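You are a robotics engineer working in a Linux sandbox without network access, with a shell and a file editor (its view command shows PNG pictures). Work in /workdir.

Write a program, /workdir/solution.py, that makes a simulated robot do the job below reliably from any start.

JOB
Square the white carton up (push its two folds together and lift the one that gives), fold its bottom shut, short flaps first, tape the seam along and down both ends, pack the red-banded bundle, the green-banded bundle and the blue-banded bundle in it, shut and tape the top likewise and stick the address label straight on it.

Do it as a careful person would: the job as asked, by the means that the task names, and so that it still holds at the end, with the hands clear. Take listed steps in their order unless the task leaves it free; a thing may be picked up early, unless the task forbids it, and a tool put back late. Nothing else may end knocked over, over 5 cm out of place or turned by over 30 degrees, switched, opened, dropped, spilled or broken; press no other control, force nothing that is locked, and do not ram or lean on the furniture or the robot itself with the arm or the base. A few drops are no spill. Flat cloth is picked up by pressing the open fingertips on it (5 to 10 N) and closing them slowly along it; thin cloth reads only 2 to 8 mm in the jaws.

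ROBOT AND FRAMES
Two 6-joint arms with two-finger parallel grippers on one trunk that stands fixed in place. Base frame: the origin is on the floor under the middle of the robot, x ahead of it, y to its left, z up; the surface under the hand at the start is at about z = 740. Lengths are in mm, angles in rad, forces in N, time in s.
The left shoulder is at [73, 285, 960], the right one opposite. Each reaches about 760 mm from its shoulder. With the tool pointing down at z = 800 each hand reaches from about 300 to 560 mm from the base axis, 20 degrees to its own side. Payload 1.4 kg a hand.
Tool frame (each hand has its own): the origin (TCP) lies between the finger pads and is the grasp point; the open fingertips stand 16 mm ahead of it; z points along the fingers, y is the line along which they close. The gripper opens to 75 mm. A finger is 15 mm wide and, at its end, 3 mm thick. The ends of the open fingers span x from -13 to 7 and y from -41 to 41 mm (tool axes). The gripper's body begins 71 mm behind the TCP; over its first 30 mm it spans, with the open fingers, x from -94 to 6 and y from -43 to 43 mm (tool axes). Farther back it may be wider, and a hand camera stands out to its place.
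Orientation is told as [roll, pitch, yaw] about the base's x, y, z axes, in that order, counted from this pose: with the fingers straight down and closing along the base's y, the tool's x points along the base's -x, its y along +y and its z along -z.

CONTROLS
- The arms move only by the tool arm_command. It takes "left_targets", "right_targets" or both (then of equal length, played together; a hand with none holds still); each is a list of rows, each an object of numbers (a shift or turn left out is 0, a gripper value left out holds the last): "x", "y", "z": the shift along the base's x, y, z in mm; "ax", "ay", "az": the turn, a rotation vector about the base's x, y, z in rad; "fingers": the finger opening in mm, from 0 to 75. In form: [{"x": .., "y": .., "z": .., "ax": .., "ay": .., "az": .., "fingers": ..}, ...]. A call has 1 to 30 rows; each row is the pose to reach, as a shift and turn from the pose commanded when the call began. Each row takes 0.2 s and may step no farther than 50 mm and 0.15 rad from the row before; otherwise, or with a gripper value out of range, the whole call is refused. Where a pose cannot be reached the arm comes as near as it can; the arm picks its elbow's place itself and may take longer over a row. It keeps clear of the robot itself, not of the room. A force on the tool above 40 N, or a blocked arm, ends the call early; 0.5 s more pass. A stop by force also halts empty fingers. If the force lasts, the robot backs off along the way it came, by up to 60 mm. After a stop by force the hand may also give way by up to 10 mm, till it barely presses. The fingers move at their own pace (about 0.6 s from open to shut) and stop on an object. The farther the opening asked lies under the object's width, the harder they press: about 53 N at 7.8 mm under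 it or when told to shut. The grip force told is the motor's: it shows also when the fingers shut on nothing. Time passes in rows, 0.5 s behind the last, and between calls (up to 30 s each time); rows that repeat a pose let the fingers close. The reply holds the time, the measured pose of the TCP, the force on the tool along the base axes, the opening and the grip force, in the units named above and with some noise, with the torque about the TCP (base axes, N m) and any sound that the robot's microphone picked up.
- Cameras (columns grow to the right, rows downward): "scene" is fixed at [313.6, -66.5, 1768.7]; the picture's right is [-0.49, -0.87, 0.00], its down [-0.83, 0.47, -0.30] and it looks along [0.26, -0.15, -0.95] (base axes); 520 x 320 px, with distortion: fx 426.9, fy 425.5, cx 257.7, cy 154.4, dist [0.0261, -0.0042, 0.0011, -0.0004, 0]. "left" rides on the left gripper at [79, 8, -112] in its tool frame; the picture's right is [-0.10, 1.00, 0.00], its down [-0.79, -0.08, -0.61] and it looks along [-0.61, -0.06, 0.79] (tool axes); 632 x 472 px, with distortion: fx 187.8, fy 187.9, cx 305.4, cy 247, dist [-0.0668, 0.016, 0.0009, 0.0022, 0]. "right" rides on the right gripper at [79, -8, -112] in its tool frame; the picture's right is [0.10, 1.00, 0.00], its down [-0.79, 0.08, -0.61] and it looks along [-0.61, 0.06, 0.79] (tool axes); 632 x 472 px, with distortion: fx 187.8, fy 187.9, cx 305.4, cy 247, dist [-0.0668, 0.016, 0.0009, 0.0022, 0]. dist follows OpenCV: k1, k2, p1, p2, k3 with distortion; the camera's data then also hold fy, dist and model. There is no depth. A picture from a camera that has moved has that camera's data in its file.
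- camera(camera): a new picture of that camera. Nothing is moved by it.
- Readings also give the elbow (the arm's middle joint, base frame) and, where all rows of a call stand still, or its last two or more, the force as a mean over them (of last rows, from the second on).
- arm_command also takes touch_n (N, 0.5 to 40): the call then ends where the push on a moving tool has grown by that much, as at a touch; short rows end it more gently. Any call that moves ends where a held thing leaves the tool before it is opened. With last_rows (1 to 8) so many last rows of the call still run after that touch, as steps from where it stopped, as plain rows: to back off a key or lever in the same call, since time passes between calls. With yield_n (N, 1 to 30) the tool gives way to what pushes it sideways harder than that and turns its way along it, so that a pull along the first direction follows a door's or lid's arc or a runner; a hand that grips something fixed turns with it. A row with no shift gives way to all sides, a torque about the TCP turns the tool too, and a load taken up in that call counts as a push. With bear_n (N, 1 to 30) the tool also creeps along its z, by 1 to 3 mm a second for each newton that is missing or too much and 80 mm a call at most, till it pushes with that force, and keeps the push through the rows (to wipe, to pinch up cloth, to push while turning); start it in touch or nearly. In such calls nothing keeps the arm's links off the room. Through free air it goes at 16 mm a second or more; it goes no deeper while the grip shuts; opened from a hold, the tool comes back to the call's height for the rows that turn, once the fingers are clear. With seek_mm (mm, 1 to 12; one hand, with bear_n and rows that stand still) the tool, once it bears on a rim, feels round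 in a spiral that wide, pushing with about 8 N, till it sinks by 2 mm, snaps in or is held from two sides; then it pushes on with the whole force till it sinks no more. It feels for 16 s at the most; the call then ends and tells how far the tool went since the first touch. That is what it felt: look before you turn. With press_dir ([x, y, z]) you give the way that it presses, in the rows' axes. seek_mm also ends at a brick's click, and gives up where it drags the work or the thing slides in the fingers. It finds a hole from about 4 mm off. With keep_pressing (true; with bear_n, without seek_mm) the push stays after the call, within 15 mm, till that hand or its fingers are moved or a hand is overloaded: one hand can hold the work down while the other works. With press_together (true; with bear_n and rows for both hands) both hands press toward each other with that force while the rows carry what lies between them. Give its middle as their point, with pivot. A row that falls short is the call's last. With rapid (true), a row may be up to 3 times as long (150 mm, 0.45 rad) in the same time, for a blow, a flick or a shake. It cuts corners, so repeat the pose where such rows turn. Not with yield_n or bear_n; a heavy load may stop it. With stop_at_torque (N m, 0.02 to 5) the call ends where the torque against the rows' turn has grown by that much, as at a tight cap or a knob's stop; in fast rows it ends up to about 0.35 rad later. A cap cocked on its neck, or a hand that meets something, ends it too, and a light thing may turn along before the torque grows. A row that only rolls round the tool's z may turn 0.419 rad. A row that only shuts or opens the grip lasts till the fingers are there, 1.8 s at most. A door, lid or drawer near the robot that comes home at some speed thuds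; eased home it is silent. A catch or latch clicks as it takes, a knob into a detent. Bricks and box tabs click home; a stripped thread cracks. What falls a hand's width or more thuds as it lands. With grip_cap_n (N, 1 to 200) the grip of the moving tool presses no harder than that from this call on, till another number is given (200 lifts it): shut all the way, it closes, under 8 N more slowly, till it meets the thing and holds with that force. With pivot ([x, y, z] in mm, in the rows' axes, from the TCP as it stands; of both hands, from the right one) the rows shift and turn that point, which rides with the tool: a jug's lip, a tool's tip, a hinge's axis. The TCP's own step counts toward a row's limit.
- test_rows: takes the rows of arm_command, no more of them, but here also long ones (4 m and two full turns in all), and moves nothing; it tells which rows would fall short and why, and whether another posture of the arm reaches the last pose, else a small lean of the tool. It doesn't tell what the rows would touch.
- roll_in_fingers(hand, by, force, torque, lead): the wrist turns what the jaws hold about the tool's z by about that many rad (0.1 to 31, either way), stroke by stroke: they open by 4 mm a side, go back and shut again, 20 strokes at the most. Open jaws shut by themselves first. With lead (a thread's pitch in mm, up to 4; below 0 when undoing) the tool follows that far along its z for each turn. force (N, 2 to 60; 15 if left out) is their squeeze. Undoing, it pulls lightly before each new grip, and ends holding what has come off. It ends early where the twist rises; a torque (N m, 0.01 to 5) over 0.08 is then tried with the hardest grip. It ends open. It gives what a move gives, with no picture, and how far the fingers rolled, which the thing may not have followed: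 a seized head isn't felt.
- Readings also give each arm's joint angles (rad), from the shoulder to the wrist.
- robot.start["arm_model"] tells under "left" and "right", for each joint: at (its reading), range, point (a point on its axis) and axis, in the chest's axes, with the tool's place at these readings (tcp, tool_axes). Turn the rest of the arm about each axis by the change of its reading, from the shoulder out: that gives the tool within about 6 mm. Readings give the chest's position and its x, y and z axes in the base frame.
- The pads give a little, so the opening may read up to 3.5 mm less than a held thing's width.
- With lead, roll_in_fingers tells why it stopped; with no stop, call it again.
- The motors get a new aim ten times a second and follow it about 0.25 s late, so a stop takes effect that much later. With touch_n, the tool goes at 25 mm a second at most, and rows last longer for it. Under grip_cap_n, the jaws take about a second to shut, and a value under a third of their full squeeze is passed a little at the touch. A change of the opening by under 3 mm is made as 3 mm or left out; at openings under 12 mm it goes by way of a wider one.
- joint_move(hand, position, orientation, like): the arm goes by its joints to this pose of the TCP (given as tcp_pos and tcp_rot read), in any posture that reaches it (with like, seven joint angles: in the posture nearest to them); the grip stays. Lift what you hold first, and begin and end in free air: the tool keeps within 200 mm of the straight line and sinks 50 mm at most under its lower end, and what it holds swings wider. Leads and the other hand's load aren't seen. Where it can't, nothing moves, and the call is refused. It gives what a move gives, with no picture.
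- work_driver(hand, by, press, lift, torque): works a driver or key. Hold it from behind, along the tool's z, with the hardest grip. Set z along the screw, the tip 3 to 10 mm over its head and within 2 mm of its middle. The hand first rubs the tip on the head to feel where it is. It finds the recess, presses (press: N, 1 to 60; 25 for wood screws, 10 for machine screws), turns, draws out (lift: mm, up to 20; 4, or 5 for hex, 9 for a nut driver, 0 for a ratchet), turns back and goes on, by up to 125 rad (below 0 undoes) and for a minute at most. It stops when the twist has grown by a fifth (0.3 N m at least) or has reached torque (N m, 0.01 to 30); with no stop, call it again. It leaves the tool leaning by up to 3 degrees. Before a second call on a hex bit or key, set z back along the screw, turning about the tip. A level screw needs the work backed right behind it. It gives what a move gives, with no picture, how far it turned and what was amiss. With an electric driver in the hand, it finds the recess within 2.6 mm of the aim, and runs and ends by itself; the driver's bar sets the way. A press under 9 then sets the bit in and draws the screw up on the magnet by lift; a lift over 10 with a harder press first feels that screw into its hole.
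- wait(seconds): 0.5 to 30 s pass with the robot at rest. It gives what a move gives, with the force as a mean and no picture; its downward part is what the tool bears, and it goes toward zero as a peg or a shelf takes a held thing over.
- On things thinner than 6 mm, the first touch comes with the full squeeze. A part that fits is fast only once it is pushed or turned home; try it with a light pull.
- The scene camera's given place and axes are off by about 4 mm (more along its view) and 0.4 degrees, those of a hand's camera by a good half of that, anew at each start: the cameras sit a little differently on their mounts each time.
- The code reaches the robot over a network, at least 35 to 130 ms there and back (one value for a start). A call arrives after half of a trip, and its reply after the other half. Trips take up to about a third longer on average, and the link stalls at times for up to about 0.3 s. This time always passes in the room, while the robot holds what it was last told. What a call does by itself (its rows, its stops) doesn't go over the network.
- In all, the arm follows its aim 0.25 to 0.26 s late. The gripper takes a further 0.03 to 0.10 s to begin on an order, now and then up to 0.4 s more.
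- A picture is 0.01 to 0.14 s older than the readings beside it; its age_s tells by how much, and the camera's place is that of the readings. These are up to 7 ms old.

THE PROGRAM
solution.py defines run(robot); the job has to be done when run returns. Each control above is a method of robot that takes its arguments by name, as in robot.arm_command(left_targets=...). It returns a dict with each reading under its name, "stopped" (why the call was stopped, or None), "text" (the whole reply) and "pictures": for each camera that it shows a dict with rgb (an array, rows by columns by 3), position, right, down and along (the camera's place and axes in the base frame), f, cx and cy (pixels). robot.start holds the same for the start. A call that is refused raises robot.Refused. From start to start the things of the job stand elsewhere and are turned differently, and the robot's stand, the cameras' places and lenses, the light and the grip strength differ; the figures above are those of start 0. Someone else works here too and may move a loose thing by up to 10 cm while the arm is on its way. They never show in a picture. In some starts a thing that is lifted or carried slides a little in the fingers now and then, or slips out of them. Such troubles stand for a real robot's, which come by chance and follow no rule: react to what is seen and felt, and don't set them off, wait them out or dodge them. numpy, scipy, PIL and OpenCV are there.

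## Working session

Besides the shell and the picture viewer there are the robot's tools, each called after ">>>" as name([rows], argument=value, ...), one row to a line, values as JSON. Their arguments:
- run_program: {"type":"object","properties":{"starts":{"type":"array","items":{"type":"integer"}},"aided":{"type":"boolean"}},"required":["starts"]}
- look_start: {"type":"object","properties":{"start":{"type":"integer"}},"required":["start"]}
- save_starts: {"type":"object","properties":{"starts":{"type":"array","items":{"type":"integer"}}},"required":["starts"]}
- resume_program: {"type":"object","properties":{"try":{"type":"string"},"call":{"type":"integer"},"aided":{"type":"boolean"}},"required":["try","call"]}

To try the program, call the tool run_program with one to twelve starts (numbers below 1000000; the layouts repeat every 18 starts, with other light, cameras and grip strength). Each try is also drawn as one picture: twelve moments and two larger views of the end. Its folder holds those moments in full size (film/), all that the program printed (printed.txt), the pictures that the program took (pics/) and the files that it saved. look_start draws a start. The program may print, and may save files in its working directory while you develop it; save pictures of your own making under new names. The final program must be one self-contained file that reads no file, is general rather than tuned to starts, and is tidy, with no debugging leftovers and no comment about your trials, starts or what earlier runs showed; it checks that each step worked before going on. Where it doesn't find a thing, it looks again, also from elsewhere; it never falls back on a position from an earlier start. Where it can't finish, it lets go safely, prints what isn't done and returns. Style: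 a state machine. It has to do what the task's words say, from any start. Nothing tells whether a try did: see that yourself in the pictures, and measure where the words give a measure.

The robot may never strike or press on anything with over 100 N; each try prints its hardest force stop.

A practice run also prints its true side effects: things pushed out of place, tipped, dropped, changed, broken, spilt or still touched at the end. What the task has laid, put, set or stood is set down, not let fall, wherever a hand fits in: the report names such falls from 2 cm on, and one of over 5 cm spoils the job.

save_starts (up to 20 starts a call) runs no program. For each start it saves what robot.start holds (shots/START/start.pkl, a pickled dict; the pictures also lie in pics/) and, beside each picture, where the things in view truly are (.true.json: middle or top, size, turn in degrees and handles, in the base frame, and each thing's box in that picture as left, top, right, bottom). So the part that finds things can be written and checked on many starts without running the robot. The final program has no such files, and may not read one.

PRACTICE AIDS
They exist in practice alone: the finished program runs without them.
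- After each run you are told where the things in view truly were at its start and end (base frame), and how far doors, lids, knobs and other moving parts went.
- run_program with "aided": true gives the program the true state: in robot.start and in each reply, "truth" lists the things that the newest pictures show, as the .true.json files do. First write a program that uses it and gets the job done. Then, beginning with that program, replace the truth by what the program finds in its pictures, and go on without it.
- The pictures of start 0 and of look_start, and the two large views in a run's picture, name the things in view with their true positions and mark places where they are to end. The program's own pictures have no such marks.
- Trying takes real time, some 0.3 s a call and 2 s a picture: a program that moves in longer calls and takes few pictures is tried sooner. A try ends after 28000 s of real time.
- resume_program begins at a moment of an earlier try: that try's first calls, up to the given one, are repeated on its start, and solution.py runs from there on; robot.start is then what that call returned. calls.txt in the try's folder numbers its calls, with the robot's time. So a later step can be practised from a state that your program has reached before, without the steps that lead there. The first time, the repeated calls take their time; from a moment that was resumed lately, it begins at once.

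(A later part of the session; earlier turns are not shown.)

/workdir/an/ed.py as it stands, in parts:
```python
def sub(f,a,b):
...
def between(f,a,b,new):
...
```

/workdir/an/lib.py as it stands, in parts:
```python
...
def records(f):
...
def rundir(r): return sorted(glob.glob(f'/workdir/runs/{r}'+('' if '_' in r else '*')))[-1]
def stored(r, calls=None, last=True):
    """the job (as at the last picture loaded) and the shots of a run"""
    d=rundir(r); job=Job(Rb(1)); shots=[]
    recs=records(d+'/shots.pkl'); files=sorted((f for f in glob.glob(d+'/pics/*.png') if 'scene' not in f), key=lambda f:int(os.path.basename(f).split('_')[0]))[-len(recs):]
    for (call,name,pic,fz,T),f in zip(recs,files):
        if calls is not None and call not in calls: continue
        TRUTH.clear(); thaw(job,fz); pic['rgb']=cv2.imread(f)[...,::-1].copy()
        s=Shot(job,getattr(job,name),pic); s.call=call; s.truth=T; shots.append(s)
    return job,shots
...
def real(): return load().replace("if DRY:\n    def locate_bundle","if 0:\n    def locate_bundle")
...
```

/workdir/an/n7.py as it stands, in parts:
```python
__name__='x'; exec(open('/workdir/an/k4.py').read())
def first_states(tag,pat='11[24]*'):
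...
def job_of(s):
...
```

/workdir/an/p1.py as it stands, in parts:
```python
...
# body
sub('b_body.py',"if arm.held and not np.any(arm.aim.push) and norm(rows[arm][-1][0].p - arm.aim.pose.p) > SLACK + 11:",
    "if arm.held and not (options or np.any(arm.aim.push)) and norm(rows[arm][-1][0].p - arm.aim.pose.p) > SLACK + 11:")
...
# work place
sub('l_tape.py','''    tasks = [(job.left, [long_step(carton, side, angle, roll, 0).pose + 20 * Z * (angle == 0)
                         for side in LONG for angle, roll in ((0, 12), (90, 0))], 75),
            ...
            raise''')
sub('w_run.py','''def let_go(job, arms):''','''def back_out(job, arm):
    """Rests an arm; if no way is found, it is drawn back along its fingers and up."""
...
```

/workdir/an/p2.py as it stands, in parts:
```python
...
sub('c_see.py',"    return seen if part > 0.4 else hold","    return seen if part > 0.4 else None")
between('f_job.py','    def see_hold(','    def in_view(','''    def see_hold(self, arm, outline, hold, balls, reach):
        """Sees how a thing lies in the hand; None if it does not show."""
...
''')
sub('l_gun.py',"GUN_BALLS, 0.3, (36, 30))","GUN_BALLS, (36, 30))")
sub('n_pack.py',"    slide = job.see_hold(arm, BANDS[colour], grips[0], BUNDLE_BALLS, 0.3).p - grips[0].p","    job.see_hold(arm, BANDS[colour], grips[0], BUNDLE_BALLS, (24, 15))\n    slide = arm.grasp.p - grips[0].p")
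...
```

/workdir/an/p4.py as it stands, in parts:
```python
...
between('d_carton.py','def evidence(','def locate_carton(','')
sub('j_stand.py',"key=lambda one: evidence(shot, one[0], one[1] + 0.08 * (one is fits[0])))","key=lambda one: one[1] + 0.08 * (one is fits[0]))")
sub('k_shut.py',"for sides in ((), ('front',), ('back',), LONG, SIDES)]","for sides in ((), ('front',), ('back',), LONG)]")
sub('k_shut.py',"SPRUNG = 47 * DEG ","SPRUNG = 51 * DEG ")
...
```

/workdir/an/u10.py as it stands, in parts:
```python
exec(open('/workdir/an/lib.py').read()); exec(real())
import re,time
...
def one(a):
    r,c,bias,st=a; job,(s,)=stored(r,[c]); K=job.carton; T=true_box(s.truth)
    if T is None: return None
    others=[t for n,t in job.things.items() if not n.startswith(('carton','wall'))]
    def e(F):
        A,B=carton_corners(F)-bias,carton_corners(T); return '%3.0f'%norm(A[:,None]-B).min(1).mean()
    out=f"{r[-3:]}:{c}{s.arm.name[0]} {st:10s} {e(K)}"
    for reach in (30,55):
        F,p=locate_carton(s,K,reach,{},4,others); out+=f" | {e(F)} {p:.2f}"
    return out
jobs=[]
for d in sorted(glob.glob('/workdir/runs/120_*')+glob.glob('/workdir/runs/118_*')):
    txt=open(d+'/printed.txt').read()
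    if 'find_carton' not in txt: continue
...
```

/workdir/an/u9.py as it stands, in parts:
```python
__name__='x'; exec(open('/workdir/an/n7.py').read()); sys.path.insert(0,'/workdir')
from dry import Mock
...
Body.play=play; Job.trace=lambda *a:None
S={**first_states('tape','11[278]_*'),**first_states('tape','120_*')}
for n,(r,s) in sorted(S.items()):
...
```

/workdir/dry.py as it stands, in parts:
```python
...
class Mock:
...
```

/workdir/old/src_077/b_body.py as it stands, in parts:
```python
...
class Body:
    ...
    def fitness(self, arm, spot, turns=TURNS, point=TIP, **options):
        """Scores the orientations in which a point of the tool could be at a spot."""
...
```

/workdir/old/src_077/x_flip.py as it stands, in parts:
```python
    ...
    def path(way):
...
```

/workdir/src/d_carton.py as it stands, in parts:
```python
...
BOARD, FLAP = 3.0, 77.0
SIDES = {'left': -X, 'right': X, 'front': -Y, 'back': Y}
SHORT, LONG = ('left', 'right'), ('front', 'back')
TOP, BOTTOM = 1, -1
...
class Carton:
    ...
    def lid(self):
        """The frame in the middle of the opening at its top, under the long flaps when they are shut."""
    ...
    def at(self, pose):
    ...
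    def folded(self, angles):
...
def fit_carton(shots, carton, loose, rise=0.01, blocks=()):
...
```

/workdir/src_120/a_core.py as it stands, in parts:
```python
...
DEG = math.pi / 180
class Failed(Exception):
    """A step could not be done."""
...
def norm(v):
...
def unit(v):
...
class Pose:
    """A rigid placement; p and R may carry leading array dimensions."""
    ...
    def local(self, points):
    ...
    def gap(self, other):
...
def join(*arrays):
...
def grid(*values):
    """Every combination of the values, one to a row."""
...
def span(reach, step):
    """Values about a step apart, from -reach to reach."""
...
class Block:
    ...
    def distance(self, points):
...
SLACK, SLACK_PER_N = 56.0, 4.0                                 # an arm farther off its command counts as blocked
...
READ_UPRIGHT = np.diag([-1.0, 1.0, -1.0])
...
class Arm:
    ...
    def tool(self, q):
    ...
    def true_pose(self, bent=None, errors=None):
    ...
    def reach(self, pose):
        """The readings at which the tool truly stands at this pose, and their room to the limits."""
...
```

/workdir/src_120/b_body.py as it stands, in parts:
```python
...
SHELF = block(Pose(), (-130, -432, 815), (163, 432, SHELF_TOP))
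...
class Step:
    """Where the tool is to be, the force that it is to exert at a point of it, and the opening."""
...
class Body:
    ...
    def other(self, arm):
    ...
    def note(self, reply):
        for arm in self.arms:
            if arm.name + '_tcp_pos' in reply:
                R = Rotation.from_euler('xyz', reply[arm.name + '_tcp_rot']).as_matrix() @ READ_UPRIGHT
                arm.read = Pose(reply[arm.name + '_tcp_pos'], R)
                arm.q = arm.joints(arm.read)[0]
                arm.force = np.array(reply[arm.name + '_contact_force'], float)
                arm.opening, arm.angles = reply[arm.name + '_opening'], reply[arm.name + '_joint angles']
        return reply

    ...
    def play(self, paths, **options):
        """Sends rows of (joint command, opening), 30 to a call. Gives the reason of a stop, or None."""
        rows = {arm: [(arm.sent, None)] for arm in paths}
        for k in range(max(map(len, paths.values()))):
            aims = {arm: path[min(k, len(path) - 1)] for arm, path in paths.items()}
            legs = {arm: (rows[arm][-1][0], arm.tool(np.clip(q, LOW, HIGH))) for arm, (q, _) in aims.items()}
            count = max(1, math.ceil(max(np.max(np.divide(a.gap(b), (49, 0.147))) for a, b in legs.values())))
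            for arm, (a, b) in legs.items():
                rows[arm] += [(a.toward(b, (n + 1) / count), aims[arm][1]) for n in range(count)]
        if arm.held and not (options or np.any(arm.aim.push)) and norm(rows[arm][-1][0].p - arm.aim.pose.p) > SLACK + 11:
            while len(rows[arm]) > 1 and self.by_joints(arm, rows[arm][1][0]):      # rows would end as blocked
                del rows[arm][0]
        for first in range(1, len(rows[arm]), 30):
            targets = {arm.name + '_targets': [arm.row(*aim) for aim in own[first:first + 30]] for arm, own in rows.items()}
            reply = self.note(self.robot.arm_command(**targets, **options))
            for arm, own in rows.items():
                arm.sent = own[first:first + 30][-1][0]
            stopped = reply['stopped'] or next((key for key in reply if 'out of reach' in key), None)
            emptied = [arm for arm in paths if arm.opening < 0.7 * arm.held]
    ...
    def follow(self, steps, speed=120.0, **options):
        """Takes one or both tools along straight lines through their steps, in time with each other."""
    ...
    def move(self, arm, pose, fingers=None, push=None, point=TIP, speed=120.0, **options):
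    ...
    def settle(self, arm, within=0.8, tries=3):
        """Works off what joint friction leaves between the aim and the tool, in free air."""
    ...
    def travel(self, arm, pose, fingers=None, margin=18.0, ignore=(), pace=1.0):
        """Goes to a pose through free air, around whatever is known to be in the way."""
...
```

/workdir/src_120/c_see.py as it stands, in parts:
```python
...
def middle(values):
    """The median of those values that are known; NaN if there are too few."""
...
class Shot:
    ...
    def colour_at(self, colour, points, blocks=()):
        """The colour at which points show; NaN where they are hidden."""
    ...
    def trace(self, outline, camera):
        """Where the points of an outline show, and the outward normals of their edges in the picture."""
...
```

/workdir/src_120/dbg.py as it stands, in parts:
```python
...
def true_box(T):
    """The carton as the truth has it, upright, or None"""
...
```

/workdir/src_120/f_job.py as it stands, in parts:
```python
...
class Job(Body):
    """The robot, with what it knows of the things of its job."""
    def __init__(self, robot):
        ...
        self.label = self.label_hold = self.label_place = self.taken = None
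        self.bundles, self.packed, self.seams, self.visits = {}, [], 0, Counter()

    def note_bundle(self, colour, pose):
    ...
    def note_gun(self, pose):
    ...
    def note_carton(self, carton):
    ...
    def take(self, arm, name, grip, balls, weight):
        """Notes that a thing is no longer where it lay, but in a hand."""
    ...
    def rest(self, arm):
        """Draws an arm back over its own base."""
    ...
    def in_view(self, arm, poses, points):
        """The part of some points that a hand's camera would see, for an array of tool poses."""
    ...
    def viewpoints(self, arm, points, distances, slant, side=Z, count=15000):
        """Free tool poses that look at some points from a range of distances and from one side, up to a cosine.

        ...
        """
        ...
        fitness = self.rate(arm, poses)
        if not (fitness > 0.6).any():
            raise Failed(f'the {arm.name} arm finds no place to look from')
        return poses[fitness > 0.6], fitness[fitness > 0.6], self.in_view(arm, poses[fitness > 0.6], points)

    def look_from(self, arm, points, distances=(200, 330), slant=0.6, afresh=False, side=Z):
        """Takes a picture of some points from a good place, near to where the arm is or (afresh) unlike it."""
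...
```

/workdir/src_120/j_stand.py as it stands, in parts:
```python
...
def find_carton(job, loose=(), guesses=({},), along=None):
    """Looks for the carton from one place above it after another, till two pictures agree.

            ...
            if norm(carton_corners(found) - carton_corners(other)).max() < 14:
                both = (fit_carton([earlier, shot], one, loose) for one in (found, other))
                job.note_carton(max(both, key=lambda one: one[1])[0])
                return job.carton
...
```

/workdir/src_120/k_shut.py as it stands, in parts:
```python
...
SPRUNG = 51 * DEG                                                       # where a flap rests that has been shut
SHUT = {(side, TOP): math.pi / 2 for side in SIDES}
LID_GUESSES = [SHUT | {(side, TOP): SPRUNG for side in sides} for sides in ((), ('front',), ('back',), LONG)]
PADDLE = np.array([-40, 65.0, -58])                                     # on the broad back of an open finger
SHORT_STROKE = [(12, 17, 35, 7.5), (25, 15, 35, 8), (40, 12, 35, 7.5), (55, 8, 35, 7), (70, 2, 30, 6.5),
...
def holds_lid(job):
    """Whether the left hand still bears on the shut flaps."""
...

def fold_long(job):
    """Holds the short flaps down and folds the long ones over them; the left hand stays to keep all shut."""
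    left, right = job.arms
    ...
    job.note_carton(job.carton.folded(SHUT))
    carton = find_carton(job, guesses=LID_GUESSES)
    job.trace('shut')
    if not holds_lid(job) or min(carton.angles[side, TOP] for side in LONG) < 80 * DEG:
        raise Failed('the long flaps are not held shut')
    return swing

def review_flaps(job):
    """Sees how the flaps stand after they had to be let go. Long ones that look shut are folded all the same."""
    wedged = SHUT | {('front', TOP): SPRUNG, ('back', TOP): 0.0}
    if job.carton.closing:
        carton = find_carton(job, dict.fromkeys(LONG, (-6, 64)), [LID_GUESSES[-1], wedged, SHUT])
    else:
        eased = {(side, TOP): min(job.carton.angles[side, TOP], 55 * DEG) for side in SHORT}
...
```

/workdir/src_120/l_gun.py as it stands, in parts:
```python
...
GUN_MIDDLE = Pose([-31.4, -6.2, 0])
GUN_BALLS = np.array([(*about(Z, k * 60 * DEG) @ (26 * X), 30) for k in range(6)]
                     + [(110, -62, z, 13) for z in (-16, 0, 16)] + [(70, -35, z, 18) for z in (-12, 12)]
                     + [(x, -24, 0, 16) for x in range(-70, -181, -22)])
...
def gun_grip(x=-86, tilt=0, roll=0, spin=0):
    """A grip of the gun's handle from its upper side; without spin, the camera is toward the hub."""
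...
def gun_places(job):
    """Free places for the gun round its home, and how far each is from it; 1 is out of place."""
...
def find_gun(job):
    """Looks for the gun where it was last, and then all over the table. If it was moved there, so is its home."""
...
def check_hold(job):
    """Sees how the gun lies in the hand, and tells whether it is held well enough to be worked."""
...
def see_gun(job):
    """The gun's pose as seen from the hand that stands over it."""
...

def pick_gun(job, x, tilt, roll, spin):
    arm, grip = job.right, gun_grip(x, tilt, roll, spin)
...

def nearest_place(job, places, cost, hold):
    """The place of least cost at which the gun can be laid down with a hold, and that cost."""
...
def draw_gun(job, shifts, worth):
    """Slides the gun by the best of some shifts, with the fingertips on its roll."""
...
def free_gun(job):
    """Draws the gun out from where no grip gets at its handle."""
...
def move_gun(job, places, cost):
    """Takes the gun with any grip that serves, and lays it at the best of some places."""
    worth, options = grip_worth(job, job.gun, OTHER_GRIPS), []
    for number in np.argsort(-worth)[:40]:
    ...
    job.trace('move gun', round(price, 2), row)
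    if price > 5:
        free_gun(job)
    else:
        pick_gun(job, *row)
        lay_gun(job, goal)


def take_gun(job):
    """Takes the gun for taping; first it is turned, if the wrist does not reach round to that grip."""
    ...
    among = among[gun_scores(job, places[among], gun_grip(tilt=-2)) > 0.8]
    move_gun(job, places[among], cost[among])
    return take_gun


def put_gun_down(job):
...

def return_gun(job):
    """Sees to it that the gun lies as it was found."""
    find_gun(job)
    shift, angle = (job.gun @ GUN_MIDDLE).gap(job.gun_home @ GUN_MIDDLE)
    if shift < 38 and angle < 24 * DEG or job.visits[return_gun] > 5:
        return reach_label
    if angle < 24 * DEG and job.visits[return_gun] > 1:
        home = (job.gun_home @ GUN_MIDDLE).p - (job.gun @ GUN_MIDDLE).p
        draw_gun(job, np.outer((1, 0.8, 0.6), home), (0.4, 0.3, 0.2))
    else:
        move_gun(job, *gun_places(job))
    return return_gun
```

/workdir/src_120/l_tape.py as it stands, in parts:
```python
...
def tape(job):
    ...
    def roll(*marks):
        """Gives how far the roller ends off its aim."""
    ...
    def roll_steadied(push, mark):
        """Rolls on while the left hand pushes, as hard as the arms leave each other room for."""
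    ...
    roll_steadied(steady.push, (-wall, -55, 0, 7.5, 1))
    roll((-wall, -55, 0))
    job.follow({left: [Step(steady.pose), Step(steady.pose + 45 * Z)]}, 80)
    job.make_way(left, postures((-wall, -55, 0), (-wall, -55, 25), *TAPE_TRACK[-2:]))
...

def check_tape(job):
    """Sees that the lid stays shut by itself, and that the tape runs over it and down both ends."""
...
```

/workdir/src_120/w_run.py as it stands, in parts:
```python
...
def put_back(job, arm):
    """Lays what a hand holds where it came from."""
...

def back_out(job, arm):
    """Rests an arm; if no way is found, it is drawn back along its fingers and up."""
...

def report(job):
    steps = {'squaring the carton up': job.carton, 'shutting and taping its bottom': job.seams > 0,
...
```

```bash
cd /workdir; python3 - <<'E'
import sys; sys.path.insert(0,'/workdir/an')
from ed import *
# pushes by joints where rows would end as blocked
sub('b_body.py',"""        if arm.held and not (options or np.any(arm.aim.push)) and norm(rows[arm][-1][0].p - arm.aim.pose.p) > SLACK + 11:
""","""        slack = SLACK + 11 + (0 if arm.aim.push is None else 0.75 * SLACK_PER_N * norm(arm.aim.push))
        if arm.held and not options and norm(rows[arm][-1][0].p - arm.aim.pose.p) > slack:
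""")
# viewpoints
sub('f_job.py',"""        if not (fitness > 0.6).any():
            raise Failed(f'the {arm.name} arm finds no place to look from')
        return poses[fitness > 0.6], fitness[fitness > 0.6], self.in_view(arm, poses[fitness > 0.6], points)
""","""        if (fitness > 0.6).any():
            return poses[fitness > 0.6], fitness[fitness > 0.6], self.in_view(arm, poses[fitness > 0.6], points)
        if slant < 0.5:
            raise Failed(f'the {arm.name} arm finds no place to look from')
        return self.viewpoints(arm, points, (distances[0], distances[1] + 25), slant - 0.1, side)
""")
sub('f_job.py',"""        self.bundles, self.packed, self.seams, self.visits = {}, [], 0, Counter()
""","""        self.bundles, self.packed, self.visits = {}, [], Counter()
        self.seams, self.lid_stuck, self.carton_views = 0, False, ()
""")
sub('j_stand.py',"""                both = (fit_carton([earlier, shot], one, loose) for one in (found, other))
""","""                job.carton_views = earlier, shot
                both = (fit_carton(job.carton_views, one, loose) for one in (found, other))
""")
# the lid
sub('k_shut.py',"""LID_GUESSES = [SHUT | {(side, TOP): SPRUNG for side in sides} for sides in ((), ('front',), ('back',), LONG)]
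""","")
sub('k_shut.py',"""def fold_long(job):
""","""def lid_gapes(job, taped):
    \"\"\"Looks whether the inside of the carton shows between its long flaps; where there may be tape, beside that.\"\"\"
    spots = grid(span(28, 7), span(66, 3), [BOARD])
    points = find_carton(job).lid.at(spots[np.abs(spots[:, 1]) >= 36 * taped])
    whites = [shot.colour_at(whiteness, points) for shot in job.carton_views]
    return any((white < 0.6 * np.percentile(np.nan_to_num(white), 85)).mean() > 0.1 for white in whites)


def fold_long(job):
""")
sub('k_shut.py',"""    carton = find_carton(job, guesses=LID_GUESSES)
    job.trace('shut')
    if not holds_lid(job) or min(carton.angles[side, TOP] for side in LONG) < 80 * DEG:
        raise Failed('the long flaps are not held shut')
""","""    if lid_gapes(job, job.lid_stuck) or not holds_lid(job):
        raise Failed('the long flaps are not held shut')
    job.trace('shut')
""")
sub('k_shut.py',"""    wedged = SHUT | {('front', TOP): SPRUNG, ('back', TOP): 0.0}
    if job.carton.closing:
        carton = find_carton(job, dict.fromkeys(LONG, (-6, 64)), [LID_GUESSES[-1], wedged, SHUT])
""","""    if job.lid_stuck:
        return line_up
    sprung, wedged = (SHUT | {('front', TOP): SPRUNG, ('back', TOP): angle} for angle in (SPRUNG, 0.0))
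    if job.carton.closing:
        carton = find_carton(job, dict.fromkeys(LONG, (-6, 64)), [sprung, wedged, SHUT])
""")
sub('l_tape.py',"""    roll((-wall, -55, 0))
""","""    roll_steadied(steady.push, (-wall, -55, 0))
""")
between('l_tape.py','def check_tape(job):',None,'''def tape_shows(job, arm, side):
    """Whether the tape is seen on the lid near one end, and whether it is seen to run down that end."""
    carton, across = job.carton, span(42, 6)
    wall = carton.wall(side)
    rows = [carton.lid.at(grid([x * SIDES[side][0]], across, [BOARD + 1])) for x in (60, 90)]
    rows += [wall.at(grid(across, [up], [BOARD + 1])) for up in (21, 30)]
    job.rest(job.other(arm))
    shot = job.look_from(arm, np.vstack(rows), (130, 230), 0.93, side=unit(wall.R[:, 2] + Z))
    colours = shot.colour_at(warmth, np.array(rows))
    brown = colours > middle(colours[:, [0, 1, -2, -1]]) + 0.25
    job.trace(side, brown.sum(1), np.isnan(colours).sum(1))
    return ((brown | np.isnan(colours)).sum(1) >= 4).reshape(2, 2).all(1)


def check_tape(job):
    """Sees that the lid stays shut by itself, and that the tape runs over it and down both ends."""
    job.rest(job.left)
    job.lid_stuck = False
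    if lid_gapes(job, True):
        raise Failed('the tape does not keep the flaps shut')
    along, down = np.all([tape_shows(job, job.right, 'right'), tape_shows(job, job.left, 'left')], 0)
    if not (along and down):
        job.lid_stuck = along
        raise Failed('the tape does not run ' + ('down both ends' if along else 'along the seam'))
    job.seams = 1 + job.carton.taped
    return return_gun if job.carton.taped else turn_over
''')
# the gun and the shelf
between('l_gun.py','def pick_gun(job','def nearest_place','''def off_shelf(job, pose, grip):
    """The least shift along the table that brings the gun out from under the shelf."""
    shifts = grid(span(70, 10), span(70, 10), [0])
    room = (SHELF.distance((pose + shifts + 65 * Z).at(GUN_BALLS[:, :3])) - GUN_BALLS[:, 3]).min(-1)
    beyond = job.right.reach(pose @ grip + shifts + 25 * Z)[1] < -0.02
    return shifts[(3 * np.minimum(room, 20) - norm(shifts) - 1000 * beyond).argmax()]


def pick_gun(job, x, tilt, roll, spin):
    arm, grip = job.right, gun_grip(x, tilt, roll, spin)
    job.travel(arm, job.gun @ grip + 55 * Z, 50)
    pose = see_gun(job)
    if spin:        # the hub is then seen edge on, which tells only how the gun lies sideways
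        pose = pose @ Pose(pose.local(job.gun.p) * [1, 0, 1])
    if arm.reach(pose @ grip)[1] < -0.02:
        raise Failed('the tape gun lies beyond this grip')
    job.move(arm, pose @ grip + 35 * Z)
    job.settle(arm, 1.5)
    job.move(arm, pose @ grip, speed=60)
    job.settle(arm, 2)
    if arm.true_pose().p[2] > arm.aim.pose.p[2] + 5 or not 17 < job.grip(arm, 0) < 29:
        job.grip(arm, 50)
        job.shift(arm, 55 * Z)
        raise Failed('the tape gun was not gripped')
    job.take(arm, 'gun', gun_grip(x, tilt, 0, spin), GUN_BALLS, 4)
    out = off_shelf(job, pose, grip)
    job.follow({arm: [Step(pose @ grip + shift) for shift in (6 * Z, out + 6 * Z, out + 25 * Z)]}, 50)
    check_hold(job)


def lay_gun(job, goal):
    """Lays the gun down till the table bears it, and lets go."""
    arm = job.right
    out = off_shelf(job, goal, arm.grasp)
    job.travel(arm, goal @ arm.grasp + out + 42 * Z, margin=12, pace=0.7)
    check_hold(job)
    pose = goal @ arm.grasp
    job.move(arm, pose + out + 15 * Z)
    job.settle(arm, 3, 2)
    job.follow({arm: [Step(pose + out + 5 * Z), Step(pose)]}, 40)
    job.move(arm, pose, push=-4.5 * Z, speed=40)
    job.grip(arm, 50)
    job.note_gun(goal)
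    job.move(arm, pose + 55 * Z, speed=80)


''')
sub('l_gun.py',"""    \"\"\"Takes the gun with any grip that serves, and lays it at the best of some places.\"\"\"
""","""    \"\"\"Takes the gun with any grip that serves, and lays it at the best of some places. Tells whether one did.\"\"\"
""")
sub('l_gun.py',"""    if price > 5:
        free_gun(job)
    else:
        pick_gun(job, *row)
        lay_gun(job, goal)
""","""    if price < 5:
        pick_gun(job, *row)
        lay_gun(job, goal)
    return price < 5
""")
sub('l_gun.py',"""    move_gun(job, places[among], cost[among])
    return take_gun
""","""    if not move_gun(job, places[among], cost[among]):
        free_gun(job)
    return take_gun
""")
between('l_gun.py','def return_gun(job):',None,'''def return_gun(job):
    """Sees to it that the gun lies as it was found, or as nearly so as the hand gets it."""
    find_gun(job)
    shift, angle = (job.gun @ GUN_MIDDLE).gap(job.gun_home @ GUN_MIDDLE)
    off = max(shift / 50, angle / (30 * DEG))
    if off < 0.78 or job.visits[return_gun] > 3:
        return reach_label
    places, cost = gun_places(job)
    better = cost < off - 0.2
    if move_gun(job, places[better], cost[better]):
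        return return_gun
    if angle > 24 * DEG:
        return reach_label
    home = (job.gun_home @ GUN_MIDDLE).p - (job.gun @ GUN_MIDDLE).p
    draw_gun(job, np.outer((1, 0.8, 0.6), home), (0.4, 0.3, 0.2))
    return return_gun
''')
between('w_run.py','def back_out(job, arm):','def report(job):','''def stow(job, arm):
    """Empties a hand and rests the arm; if no way is found, it is drawn back along its fingers and up."""
    try:
        put_back(job, arm)
        job.rest(arm)
    except Failed:
        job.shift(arm, -30 * arm.aim.pose.R[:, 2], touch_n=20)
        job.shift(arm, 90 * Z, touch_n=20)


def let_go(job, arms):
    """Ends all pushing, lays down what is held, and draws the arms back; an empty one first, else the higher."""
    arms = sorted(arms, key=lambda arm: (arm.held, -arm.read.p[2]))
    for act in (ease_off, stow, stow, set_down, Job.rest):
        for arm in arms:
            with suppress(Exception):
                act(job, arm)


''')
E
cat > an/u11.py <<'E'
__name__='x'; exec(open('/workdir/an/n7.py').read()); sys.path.insert(0,'/workdir')
from dry import Mock
import io,contextlib
from multiprocessing import Pool
S={**first_states('take_gun','11[278]_*'),**first_states('take_gun','120_*')}
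def one(n):
    r,s=S[n]; OUT=[]
    job=job_of(s); job.robot=Mock(job.robot.start); job.robot.P={a.name:(a.sent.p,a.sent.R) for a in job.arms}
    for a in job.arms: job.robot.r[a.name+'_tcp_pos']=list(a.read.p); job.robot.r[a.name+'_tcp_rot']=list(Rotation.from_matrix(a.read.R@READ_UPRIGHT).as_euler('xyz'))
    Job.trace=lambda self,*a: OUT.append(a[0].split()[0]) if isinstance(a[0],str) and 'gun' in a[0] else None
    global off_shelf
    def o(*a):
        v=OS(*a)
        if norm(v): OUT.append(str(v[:2].astype(int)).replace(' ',','))
        return v
    off_shelf=o
    try:
        with contextlib.redirect_stdout(io.StringIO()):
            for k in range(2):
                st=take_gun
                while st is take_gun: st=st(job)
                put_gun_down(job); OUT.append('|')
            st=return_gun
            while st is return_gun: job.visits[st]+=1; st=st(job)
    except Exception as e: OUT.append(repr(e))
    a,b=(job.gun@GUN_MIDDLE).gap(job.gun_home@GUN_MIDDLE)
    return f"{n} {r[:3]} {' '.join(OUT)} -> {a:.0f} {b/DEG:.0f}"
OS=off_shelf
with Pool(2) as p: print('\n'.join(p.map(one,sorted(S),1)))
E
time OMP_NUM_THREADS=1 OPENBLAS_NUM_THREADS=1 python3 an/u11.py
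```

```text
Traceback (most recent call last):
  File "/workdir/an/u11.py", line 29, in <module>
    with Pool(2) as p: print('\n'.join(p.map(one,sorted(S),1)))
                                       ~~~~~^^^^^^^^^^^^^^^^^
_pickle.PicklingError: Can't pickle <function one at 0x7f4141b977e0>: import of module 'x' failed

real	0m0.579s
user	0m0.484s
sys	0m0.088s
```

```bash
cd /workdir; sed -i "s/^from dry import Mock/from dry import Mock; __name__='__main__'/" an/u11.py; time OMP_NUM_THREADS=1 OPENBLAS_NUM_THREADS=1 python3 an/u11.py
```

```text
0 120 move | | -> 24 18
1 112 | | -> 0 0
2 120 move | | move -> 0 0
3 120 | | -> 0 0
4 120 move | | -> 17 12
5 120 move draw [,20,-20] | [,20,-20] [,20,-20] | move -> 61 36
6 120 | | -> 0 0
7 120 move [,,0,-40] | | move -> 24 12
8 120 | | -> 0 0
9 118 | | -> 0 0
10 118 move | | move -> 0 0
11 112 move draw move | | move -> 24 12
12 120 move | | move -> 0 0
13 120 | | -> 0 0
14 120 | | -> 0 0
15 118 | | -> 0 0
16 118 | | -> 0 0
17 120 move | | move -> 0 0
real	0m59.793s
user	1m52.119s
sys	0m0.717s
```

```bash
cd /workdir; cat > an/u12.py <<'E'
exec(open('/workdir/an/lib.py').read()); exec(real())
import re,time
from multiprocessing import Pool
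def one(a):
    r,c=a; calls=[x[0] for x in records(rundir(r)+'/shots.pkl') if x[0]>c][:3]
    job,_=stored(r,[calls[2]]); K=job.carton.folded(SHUT); out=f"{r[-3:]}:{c}"
    for k in calls[:2]:
        _,(s,)=stored(r,[k]); T=true_box(s.truth)
        spots = grid(span(28, 7), span(66, 3), [BOARD]); w=s.colour_at(whiteness,K.lid.at(spots[np.abs(spots[:,1])>=36]))
        out+=f" | F{T.angles['front',1]/DEG:.0f} B{T.angles['back',1]/DEG:.0f} {(w<0.6*np.percentile(np.nan_to_num(w),85)).mean():.2f}"
    job.note_carton(K)
    for arm,side in zip(job.arms,SHORT):
        o=job.other(arm); o.q=np.array([0.25 if o is job.left else -0.55, -0.25, 1.45, 1.35, math.pi / 2, 0]); o.sent=o.tool(o.q)
        wall=K.wall(side); across=span(42,6)
        rows = [K.lid.at(grid([x * SIDES[side][0]], across, [BOARD + 1])) for x in (60, 90)]+[wall.at(grid(across, [up], [BOARD + 1])) for up in (21, 30)]
        P,f,part=job.viewpoints(arm,np.vstack(rows),(130,230),0.93,unit(wall.R[:,2]+Z),17000)
        e=unit((P@arm.mount).p-wall.at([0,25,3]))@wall.R[:,2]
        out+=f" {side[0]} n{len(f)} {part.max():.2f} cos {e.min():.2f}..{e.max():.2f}"
    return out
jobs=[]
for d in sorted(glob.glob('/workdir/runs/120_*')):
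    txt=open(d+'/printed.txt').read()
    jobs+=[(os.path.basename(d),int(c)) for c in re.findall(r'\[(\d+)\] -> check_tape',txt)]
with Pool(2) as p: print('\n'.join(p.map(one,jobs)))
E
OMP_NUM_THREADS=1 OPENBLAS_NUM_THREADS=1 python3 an/u12.py 2>&1 | tail -40
```

```text
144:390 | F90 B90 0.00 | F90 B90 0.00 l n146 1.00 cos 0.29..0.85 r n73 1.00 cos 0.31..0.83
144:671 | F90 B90 0.00 | F90 B90 0.00 l n155 1.00 cos 0.28..0.85 r n124 1.00 cos 0.29..0.83
146:429 | F52 B52 0.09 | F52 B52 0.00 l n87 1.00 cos 0.29..0.85 r n214 1.00 cos 0.30..0.85
147:321 | F53 B44 0.50 | F53 B44 0.41 l n68 1.00 cos 0.31..0.86 r n133 1.00 cos 0.27..0.86
147:462 | F90 B90 0.00 | F90 B90 0.00 l n119 1.00 cos 0.29..0.87 r n91 1.00 cos 0.26..0.86
147:732 | F90 B90 0.00 | F90 B90 0.00 l n182 1.00 cos 0.28..0.87 r n132 1.00 cos 0.29..0.86
148:376 | F90 B90 0.00 | F90 B90 0.00 l n134 1.00 cos 0.29..0.87 r n73 1.00 cos 0.26..0.80
148:659 | F90 B90 0.00 | F90 B90 0.00 l n176 1.00 cos 0.29..0.85 r n121 1.00 cos 0.29..0.84
149:373 | F90 B90 0.00 | F90 B90 0.00 l n208 1.00 cos 0.28..0.85 r n83 1.00 cos 0.30..0.83
149:729 | F90 B90 0.00 | F90 B90 0.00 l n215 1.00 cos 0.29..0.85 r n116 1.00 cos 0.29..0.81
150:408 | F90 B90 0.00 | F90 B90 0.00 l n153 1.00 cos 0.30..0.87 r n59 1.00 cos 0.31..0.80
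150:697 | F90 B90 0.00 | F90 B90 0.00 l n183 1.00 cos 0.30..0.86 r n94 1.00 cos 0.29..0.84
151:367 | F90 B90 0.00 | F90 B90 0.00 l n181 1.00 cos 0.30..0.84 r n61 1.00 cos 0.30..0.83
151:665 | F90 B90 0.00 | F90 B90 0.00 l n194 1.00 cos 0.30..0.84 r n63 1.00 cos 0.29..0.83
152:481 | F90 B90 0.00 | F90 B90 0.00 l n141 1.00 cos 0.30..0.87 r n85 1.00 cos 0.29..0.86
156:368 | F90 B90 0.00 | F90 B90 0.01 l n127 1.00 cos 0.30..0.86 r n78 1.00 cos 0.31..0.84
156:638 | F90 B90 0.00 | F90 B90 0.00 l n196 1.00 cos 0.30..0.85 r n107 1.00 cos 0.29..0.83
157:473 | F90 B90 0.00 | F90 B90 0.00 l n134 1.00 cos 0.29..0.87 r n65 1.00 cos 0.26..0.85
157:774 | F90 B90 0.00 | F90 B90 0.00 l n196 1.00 cos 0.28..0.87 r n101 1.00 cos 0.28..0.86
158:485 | F90 B90 0.00 | F90 B90 0.00 l n165 1.00 cos 0.28..0.87 r n100 1.00 cos 0.28..0.86
158:784 | F90 B90 0.00 | F90 B90 0.00 l n181 1.00 cos 0.29..0.87 r n92 1.00 cos 0.29..0.79
161:433 | F90 B90 0.00 | F90 B90 0.00 l n127 1.00 cos 0.33..0.84 r n48 1.00 cos 0.29..0.83
161:717 | F90 B90 0.00 | F90 B90 0.00 l n194 1.00 cos 0.30..0.84 r n73 1.00 cos 0.29..0.78
```

```bash
cd /workdir; ls; cat mk.sh go.sh f.sh t.sh; cat src/e4.py; cat src/dbg.py; wc -l src/*.py
```

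```text
__pycache__
an
crop.py
dev
dry.py
f.sh
film.py
go.sh
kin0.py
lg.py
mk.py
mk.sh
old
p.sh
p2.sh
p3.sh
pics
pr.sh
runs
shots
show.py
solution.py
src
src_120
start0
t.sh
v
#!/bin/bash
python3 /workdir/mk.py "$@"
#!/bin/bash
# go.sh eN.py RUN CALL : build and dry-run
cd /workdir; ./mk.sh $1 $2 $3 && timeout 550 python3 dry.py $2 $3 2>&1 | cut -c1-180 | grep -v '^ *$' | tail -${4:-12}
./mk.sh $1
#!/bin/bash
# f.sh RUN [width]: the failures and stops of each try of a run
for d in $(ls -d /workdir/runs/$1* | sort -V); do echo "== $(basename $d) $(grep -o 'real=[0-9]*' $d/printed.txt | tail -1)"; grep -E "FAIL|STOP|SHORT|LEAN|NEAR|HEARD|Not done|straight|packed," $d/printed.txt | sed "s,  *, ,g; s/ FAIL / /; s/Failed //; s/ at: / @/" | cut -c1-${2:-130} | head -${3:-8}; done
#!/bin/bash
# t.sh RUN a b [width]: the printed lines between two calls
awk -v a=$2 -v b=$3 '{ if (match($0,/\[[0-9]+\]|^(STOP|SHORT|NEAR|LEAN|HEARD|  FAIL) [0-9]+/)) { s=substr($0,RSTART,RLENGTH); gsub(/[^0-9]/,"",s); c=s+0 } if (c>=a && c<=b) print }' /workdir/runs/$1/printed.txt | grep -v '^ *$' | grep -v sight_carton | sed 's/  */ /g; s/the commanded pose is now the measured one//; s/stopped in //' | cut -c1-${4:-150}
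MOST_FAILS = 4
traced('sight_carton', lambda r, job, s, *a, **k: f'{s.call}{s.arm.name[0]} {r and kdiff(r, true_box(s.truth))}')
traced('find_carton', lambda r, job, *a, **k: kdiff(r, true_box(now(job))))
def true_gun(T): return true_pose_of('red tape gun', T) @ Pose([31.4, 6.2, 29])
traced('locate', lambda r, shots, o, *a, **k: f"{shots[0].call} {r[1]:.2f} " + (f"{off(r[0], true_gun(shots[0].truth))} z{r[0].p[2] - GUN_HEIGHT:.0f}" if o is GUN and 'red tape gun' in shots[0].truth else
       f"{off(r[0], true_pose_of('address label', shots[0].truth), 180)} z{r[0].p[2] - shots[0].truth['address label']['centre'][2]:.0f}" if o is LABEL and 'address label' in shots[0].truth else ''))
def main(job):
    work(job, globals()[FIRST] if STATE else survey)
UNTIL = ()
if DRY:
    def check_tape(job): job.seams += 1; return return_gun if job.carton.taped else turn_over


import pickle, time, os, base64, zlib
np.set_printoptions(precision=2, suppress=True, linewidth=200)
TRUTH, BASE, STATE, DRY = {}, 0, None, 'DRY' in os.environ
def keep(name, what):
    with open(name, 'ab') as f: pickle.dump(what, f)
_note = Body.note
def note(self, reply):
    self.reply = reply; self.calls = getattr(self, 'calls', BASE - 1) + 1
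    keep('log.pkl', {k: v for k, v in reply.items() if k not in ('pictures', 'arm_model')})
    for t in reply.get('truth') or []: TRUTH[t['name']] = t
    if reply.get('stopped'): print("STOP", self.calls, reply['stopped'][:150])
    for k in reply:
        if 'out of reach' in k: print("SHORT", self.calls, k[:5], reply[k])
    for l in reply.get('text', '').split('\n'):
        if 'leant' in l: print("LEAN", self.calls, l[4:9], l.split(',')[-1], l[10:18])
    if reply.get('heard', 'rip').replace('rip', '').strip(', '): print("HEARD", self.calls, reply['heard'])
    _note(self, reply)
    for a in self.arms if getattr(self, 'things', None) and self.left.q is not None and self.right.q is not None else ():
        c, r = a.balls(a.q, a.opening)
        for n in ('wall', 'leaflet', 'feeder head'):
            d = (self.things[n].distance(c) - r).min() if n in self.things else 99
            if d < 2 and NEAR.get((a.name, n)) != round(d): print('NEAR', self.calls, a.name, n, round(d)); NEAR[a.name, n] = round(d)
    return reply
NEAR = {}
Body.note = note
def plain(o, top=False):
    if isinstance(o, Arm) and not top: return ('@arm', o.name)
    if isinstance(o, (Body, np.random.Generator, Shot)) and not top: return ('@body',)
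    if callable(o): return ('@f', o.__name__)
    if type(o).__name__ in globals() and hasattr(o, '__dict__') and isinstance(globals()[type(o).__name__], type):
        return ('@', type(o).__name__, {k: plain(v) for k, v in o.__dict__.items() if k not in ('robot', 'reply', 'random', 'calls')})
    if isinstance(o, dict): return ('@d', [(plain(k), plain(v)) for k, v in o.items()])
    if isinstance(o, list): return [plain(v) for v in o]
    if isinstance(o, tuple): return ('@t', [plain(v) for v in o])
    return o
def unplain(o, b):
    if isinstance(o, list): return [unplain(v, b) for v in o]
    if not isinstance(o, tuple): return o
    if o[0] == '@arm': return getattr(b, o[1])
    if o[0] == '@body': return None
    if o[0] == '@f': return globals()[o[1]]
    if o[0] == '@t': return tuple(unplain(v, b) for v in o[1])
    if o[0] == '@d': return {unplain(k, b): unplain(v, b) for k, v in o[1]}
    c = globals()[o[1]]; x = c.__new__(c); x.__dict__.update({k: unplain(v, b) for k, v in o[2].items()}); return x
def frozen(b): return dict(arms=[plain(a, True) for a in b.arms], job=plain(b, True), truth=dict(TRUTH))
def thaw(b, s):
    for a, d in zip(b.arms, s['arms']): a.__dict__.update(unplain(d, b).__dict__)
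    b.__dict__.update(unplain(s['job'], b).__dict__); TRUTH.update({**s['truth'], **TRUTH})
def dump(b, tag=None): keep('state.pkl', (b.calls, tag, pickle.dumps(frozen(b))))
def restore(b):
    thaw(b, pickle.loads(zlib.decompress(base64.b64decode(STATE))))
    if DRY: b.robot.P = {a.name: (a.sent.p, a.sent.R) for a in b.arms}
_shot = Job.shot
def shot_(self, arm):
    s = _shot(self, arm); s.call = self.calls; s.truth = {t['name']: t for t in self.reply.get('truth') or []}
    pic = {k: v for k, v in self.reply['pictures'][arm.name].items() if k != 'rgb'}
    keep('shots.pkl', (self.calls, arm.name, pic, frozen(self), s.truth)); return s
Job.shot = shot_
def true_flat(T=None):
    T = T or TRUTH; lw, bw = T['white carton left wall'], T['white carton back wall']
    x = unit((np.array(bw['pivot']) - lw['pivot']) * [1, 1, 0]); c = np.array(bw['pivot']) - 185.3 * x
    return flat_pose(c[0], c[1], math.atan2(x[1], x[0]))
def true_pose_of(name, T=None):
    t = (T or TRUTH)[name]; return flat_pose(*t['centre'][:2], t['yaw'] * DEG)
def off(A, B, turn_=360):
    return '(%.0f %.0f %.1f)' % (*(A.p - B.p)[:2], ((yaw_of(A) - yaw_of(B)) / DEG + turn_ / 2) % turn_ - turn_ / 2)
def why(b, arm, pose, **kw):
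    q, room = arm.reach(pose); out = {'room': round(float(room), 2)}
    names = list(b.things) + ['arm']
    for n in names:
        c = float(b.clearance(arm, q, ignore=tuple(m for m in names if m != n), touching=True, **kw))
        base = float(b.clearance(arm, q, ignore=tuple(names), touching=True, **kw))
        if c < base - 1e-6 and c < 20: out[n] = round(c)
    out['base'] = round(base); print('why', arm.name, out, np.round(q, 2))
def true_box(T):
    """The carton as the truth has it, upright, or None"""
    K = Carton(Pose()); A, B = [], []
    th = [t['now'] if 'back' not in n else 180 - t['now'] for U in (T, TRUTH) for n, t in U.items() if 'wall' in n and 'now' in t]
    if not th: return None
    K.skew = (90 - th[0]) * DEG
    for side in SIDES:
        ts = {'front': 'back', 'back': 'front'}.get(side, side); t = T.get(f'white carton {ts} wall')
        if t: A.append(K.wall(side).at([0, 0, 1.5])); B.append(t['centre'])
        for end, e in ((1, 'top'), (-1, 'bottom')):
            n = f'white carton {ts} {e} flap'; t = T.get(n) or TRUTH.get(n)
            if t: K.angles[side, end] = t['now'] * DEG
            if n in T: A.append(K.flap(side, end).at([0, 38.5, 1.5])); B.append(t['centre'])
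    if len(A) < 3: return None
    A, B = np.array(A), np.array(B); R = Rotation.align_vectors(B - B.mean(0), A - A.mean(0))[0].as_matrix()
    K.pose = Pose(B.mean(0) - R @ A.mean(0), R); fit_ = np.abs(K.pose.at(A) - B).max()
    if abs(R[2, 2]) > 0.7: K = K.righted()
    K.fit = fit_; K.n = len(A); return K
def box_text(K):
    if K is None: return 'no box'
    P = K.pose; fl = ' '.join(f"{s[0].upper()}{a / DEG:.0f}" for (s, e), a in K.angles.items() if e > 0) + ''.join(f" {s[0]}{a / DEG:.0f}" for (s, e), a in K.angles.items() if e < 0 and 3 < abs(a / DEG) < 86)
    return f"{np.round(P.p)} yaw {yaw_of(P) / DEG:.0f} {'' if P.R[2, 2] > 0.9995 else np.round(P.R[2], 2)} th {90 - K.skew / DEG:.0f} {fl}" + (f" fit {K.fit:.0f}" if getattr(K, 'fit', 0) > 4 else '')
def kdiff(K, T):
    if T is None: return '?'
    d = K.pose.p - T.pose.p
    return f"({d[0]:.0f} {d[1]:.0f} {d[2]:.0f} y{wrap(yaw_of(K.pose) - yaw_of(T.pose)) / DEG:.1f} s{(K.skew - T.skew) / DEG:.0f} " + ' '.join(f'{(K.angles[s, 1] - T.angles[s, 1]) / DEG:.0f}' for s in SIDES) + ')'
def now(b): return {t['name']: t for t in b.reply.get('truth') or []}
def show_box(b, tag=''): print(f"[{b.calls}] {tag} {box_text(true_box(now(b)))}")
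def brief(b, arm, F=None, point=TIP):
    F = F or Pose(); p = arm.true_pose()
    print(f"   {arm.name[0]} {np.round(F.local(p.at(point)))} off{np.round((p.at(point) - arm.aim.pose.at(point)) @ F.R)} F{np.round(-arm.force @ F.R)}")
UNTIL = ()
def enter(job, state):
    dump(job, state.__name__); print(f'[{job.calls}] ->', state.__name__, f"t={job.reply.get('t', 0):.0f} real={time.time() - T0:.0f}")
    if state.__name__ in UNTIL: raise Halt()
    try: return state(job)
    except Exception as e:
        import traceback; print('  FAIL', job.calls, type(e).__name__, e, 'at:', ' < '.join(f'{t.name}:{t.lineno}' for t in traceback.extract_tb(__import__('sys').exc_info()[2])[1:5]))
        FAILS.append(state)
        if len(FAILS) > MOST_FAILS: raise Halt()
        raise
class Halt(BaseException): pass
FAILS, MOST_FAILS = [], 0
T0 = time.time()
def resumed(robot):
    job = Job(robot)
    if STATE: restore(job)
    for a in job.arms: a.__dict__.setdefault('held', 0.0)
    job.__dict__.setdefault('packed', []); job.visits = Counter()
    if getattr(job, 'gun_hold', None): job.right.grasp, job.taken = job.gun_hold, 'gun'
    if 'label feeder' in job.things: job.forget('label'); job.note_label(job.label)
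    return job
def traced(name, text):
    f = globals()[name]
    def g(*a, **k):
        r = f(*a, **k); print('  ', name, text(r, *a, **k)); return r
    g.__name__ = name; globals()[name] = g
def bundle_off(c, P): return 'None' if not P else off(P, true_pose_of(c + '-banded bundle'), 180) if c + '-banded bundle' in TRUTH else '?'
if DRY:
    def locate_bundle(shots, colour, pose, reach, **k): return pose
    def locate(shots, outline, pose, *a, **k): return pose, 1.0
    def locate_carton(shot, carton, *a, **k): return carton, 1.0
    def locate_held(shot, outline, hold, doubt, arm=None, reach=0): return hold + 0
    def locate_label(shots, pose, reach): return pose
    def fit_carton(shot, carton, *a, **k): return carton, 1.0
def trace(self, *tag):
    K = true_box(now(self)); R = (K or Carton(Pose())).pose.R
    print(f"   [{self.calls}]", *tag, '|', box_text(K), '|', *[a.name[0] + ','.join(f'{v:.0f}' for v in lag(a) @ R) for a in self.arms], *label_text(now(self), K))
def label_text(T, K):
    t = T.get('address label')
    if not t or not K or norm((np.array(t['centre']) - K.pose.p)[:2]) > 110: return []
    return ['| label', np.round(K.lid.local(t['centre'])), round((t['yaw'] - yaw_of(K.pose) / DEG) % 180 - 90), t.get('tilt')]
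Job.trace = trace
def run(robot):
    job = resumed(robot)
    try: main(job)
    except Halt: pass
    finally: dump(job, 'end'); print('end', job.calls); print(' ' * 2500)
if DRY:
    _tp = Arm.true_pose
    Arm.true_pose = lambda self, bent=None, errors=None: self.aim.pose if bent is None and self.aim else _tp(self, bent, errors)
   358 src/a_core.py
   340 src/b_body.py
   286 src/c_see.py
   159 src/d_carton.py
   157 src/dbg.py
    16 src/e1.py
     7 src/e2.py
    19 src/e3.py
    11 src/e4.py
    23 src/e5.py
    45 src/e6.py
    74 src/e_things.py
   119 src/f_job.py
   119 src/g_survey.py
   258 src/h_bundles.py
   152 src/i_open.py
   219 src/j_stand.py
   185 src/k_shut.py
   210 src/l_gun.py
   201 src/l_tape.py
   135 src/m_flip.py
    68 src/n_pack.py
   229 src/o_label.py
    99 src/w_run.py
  3489 total
```

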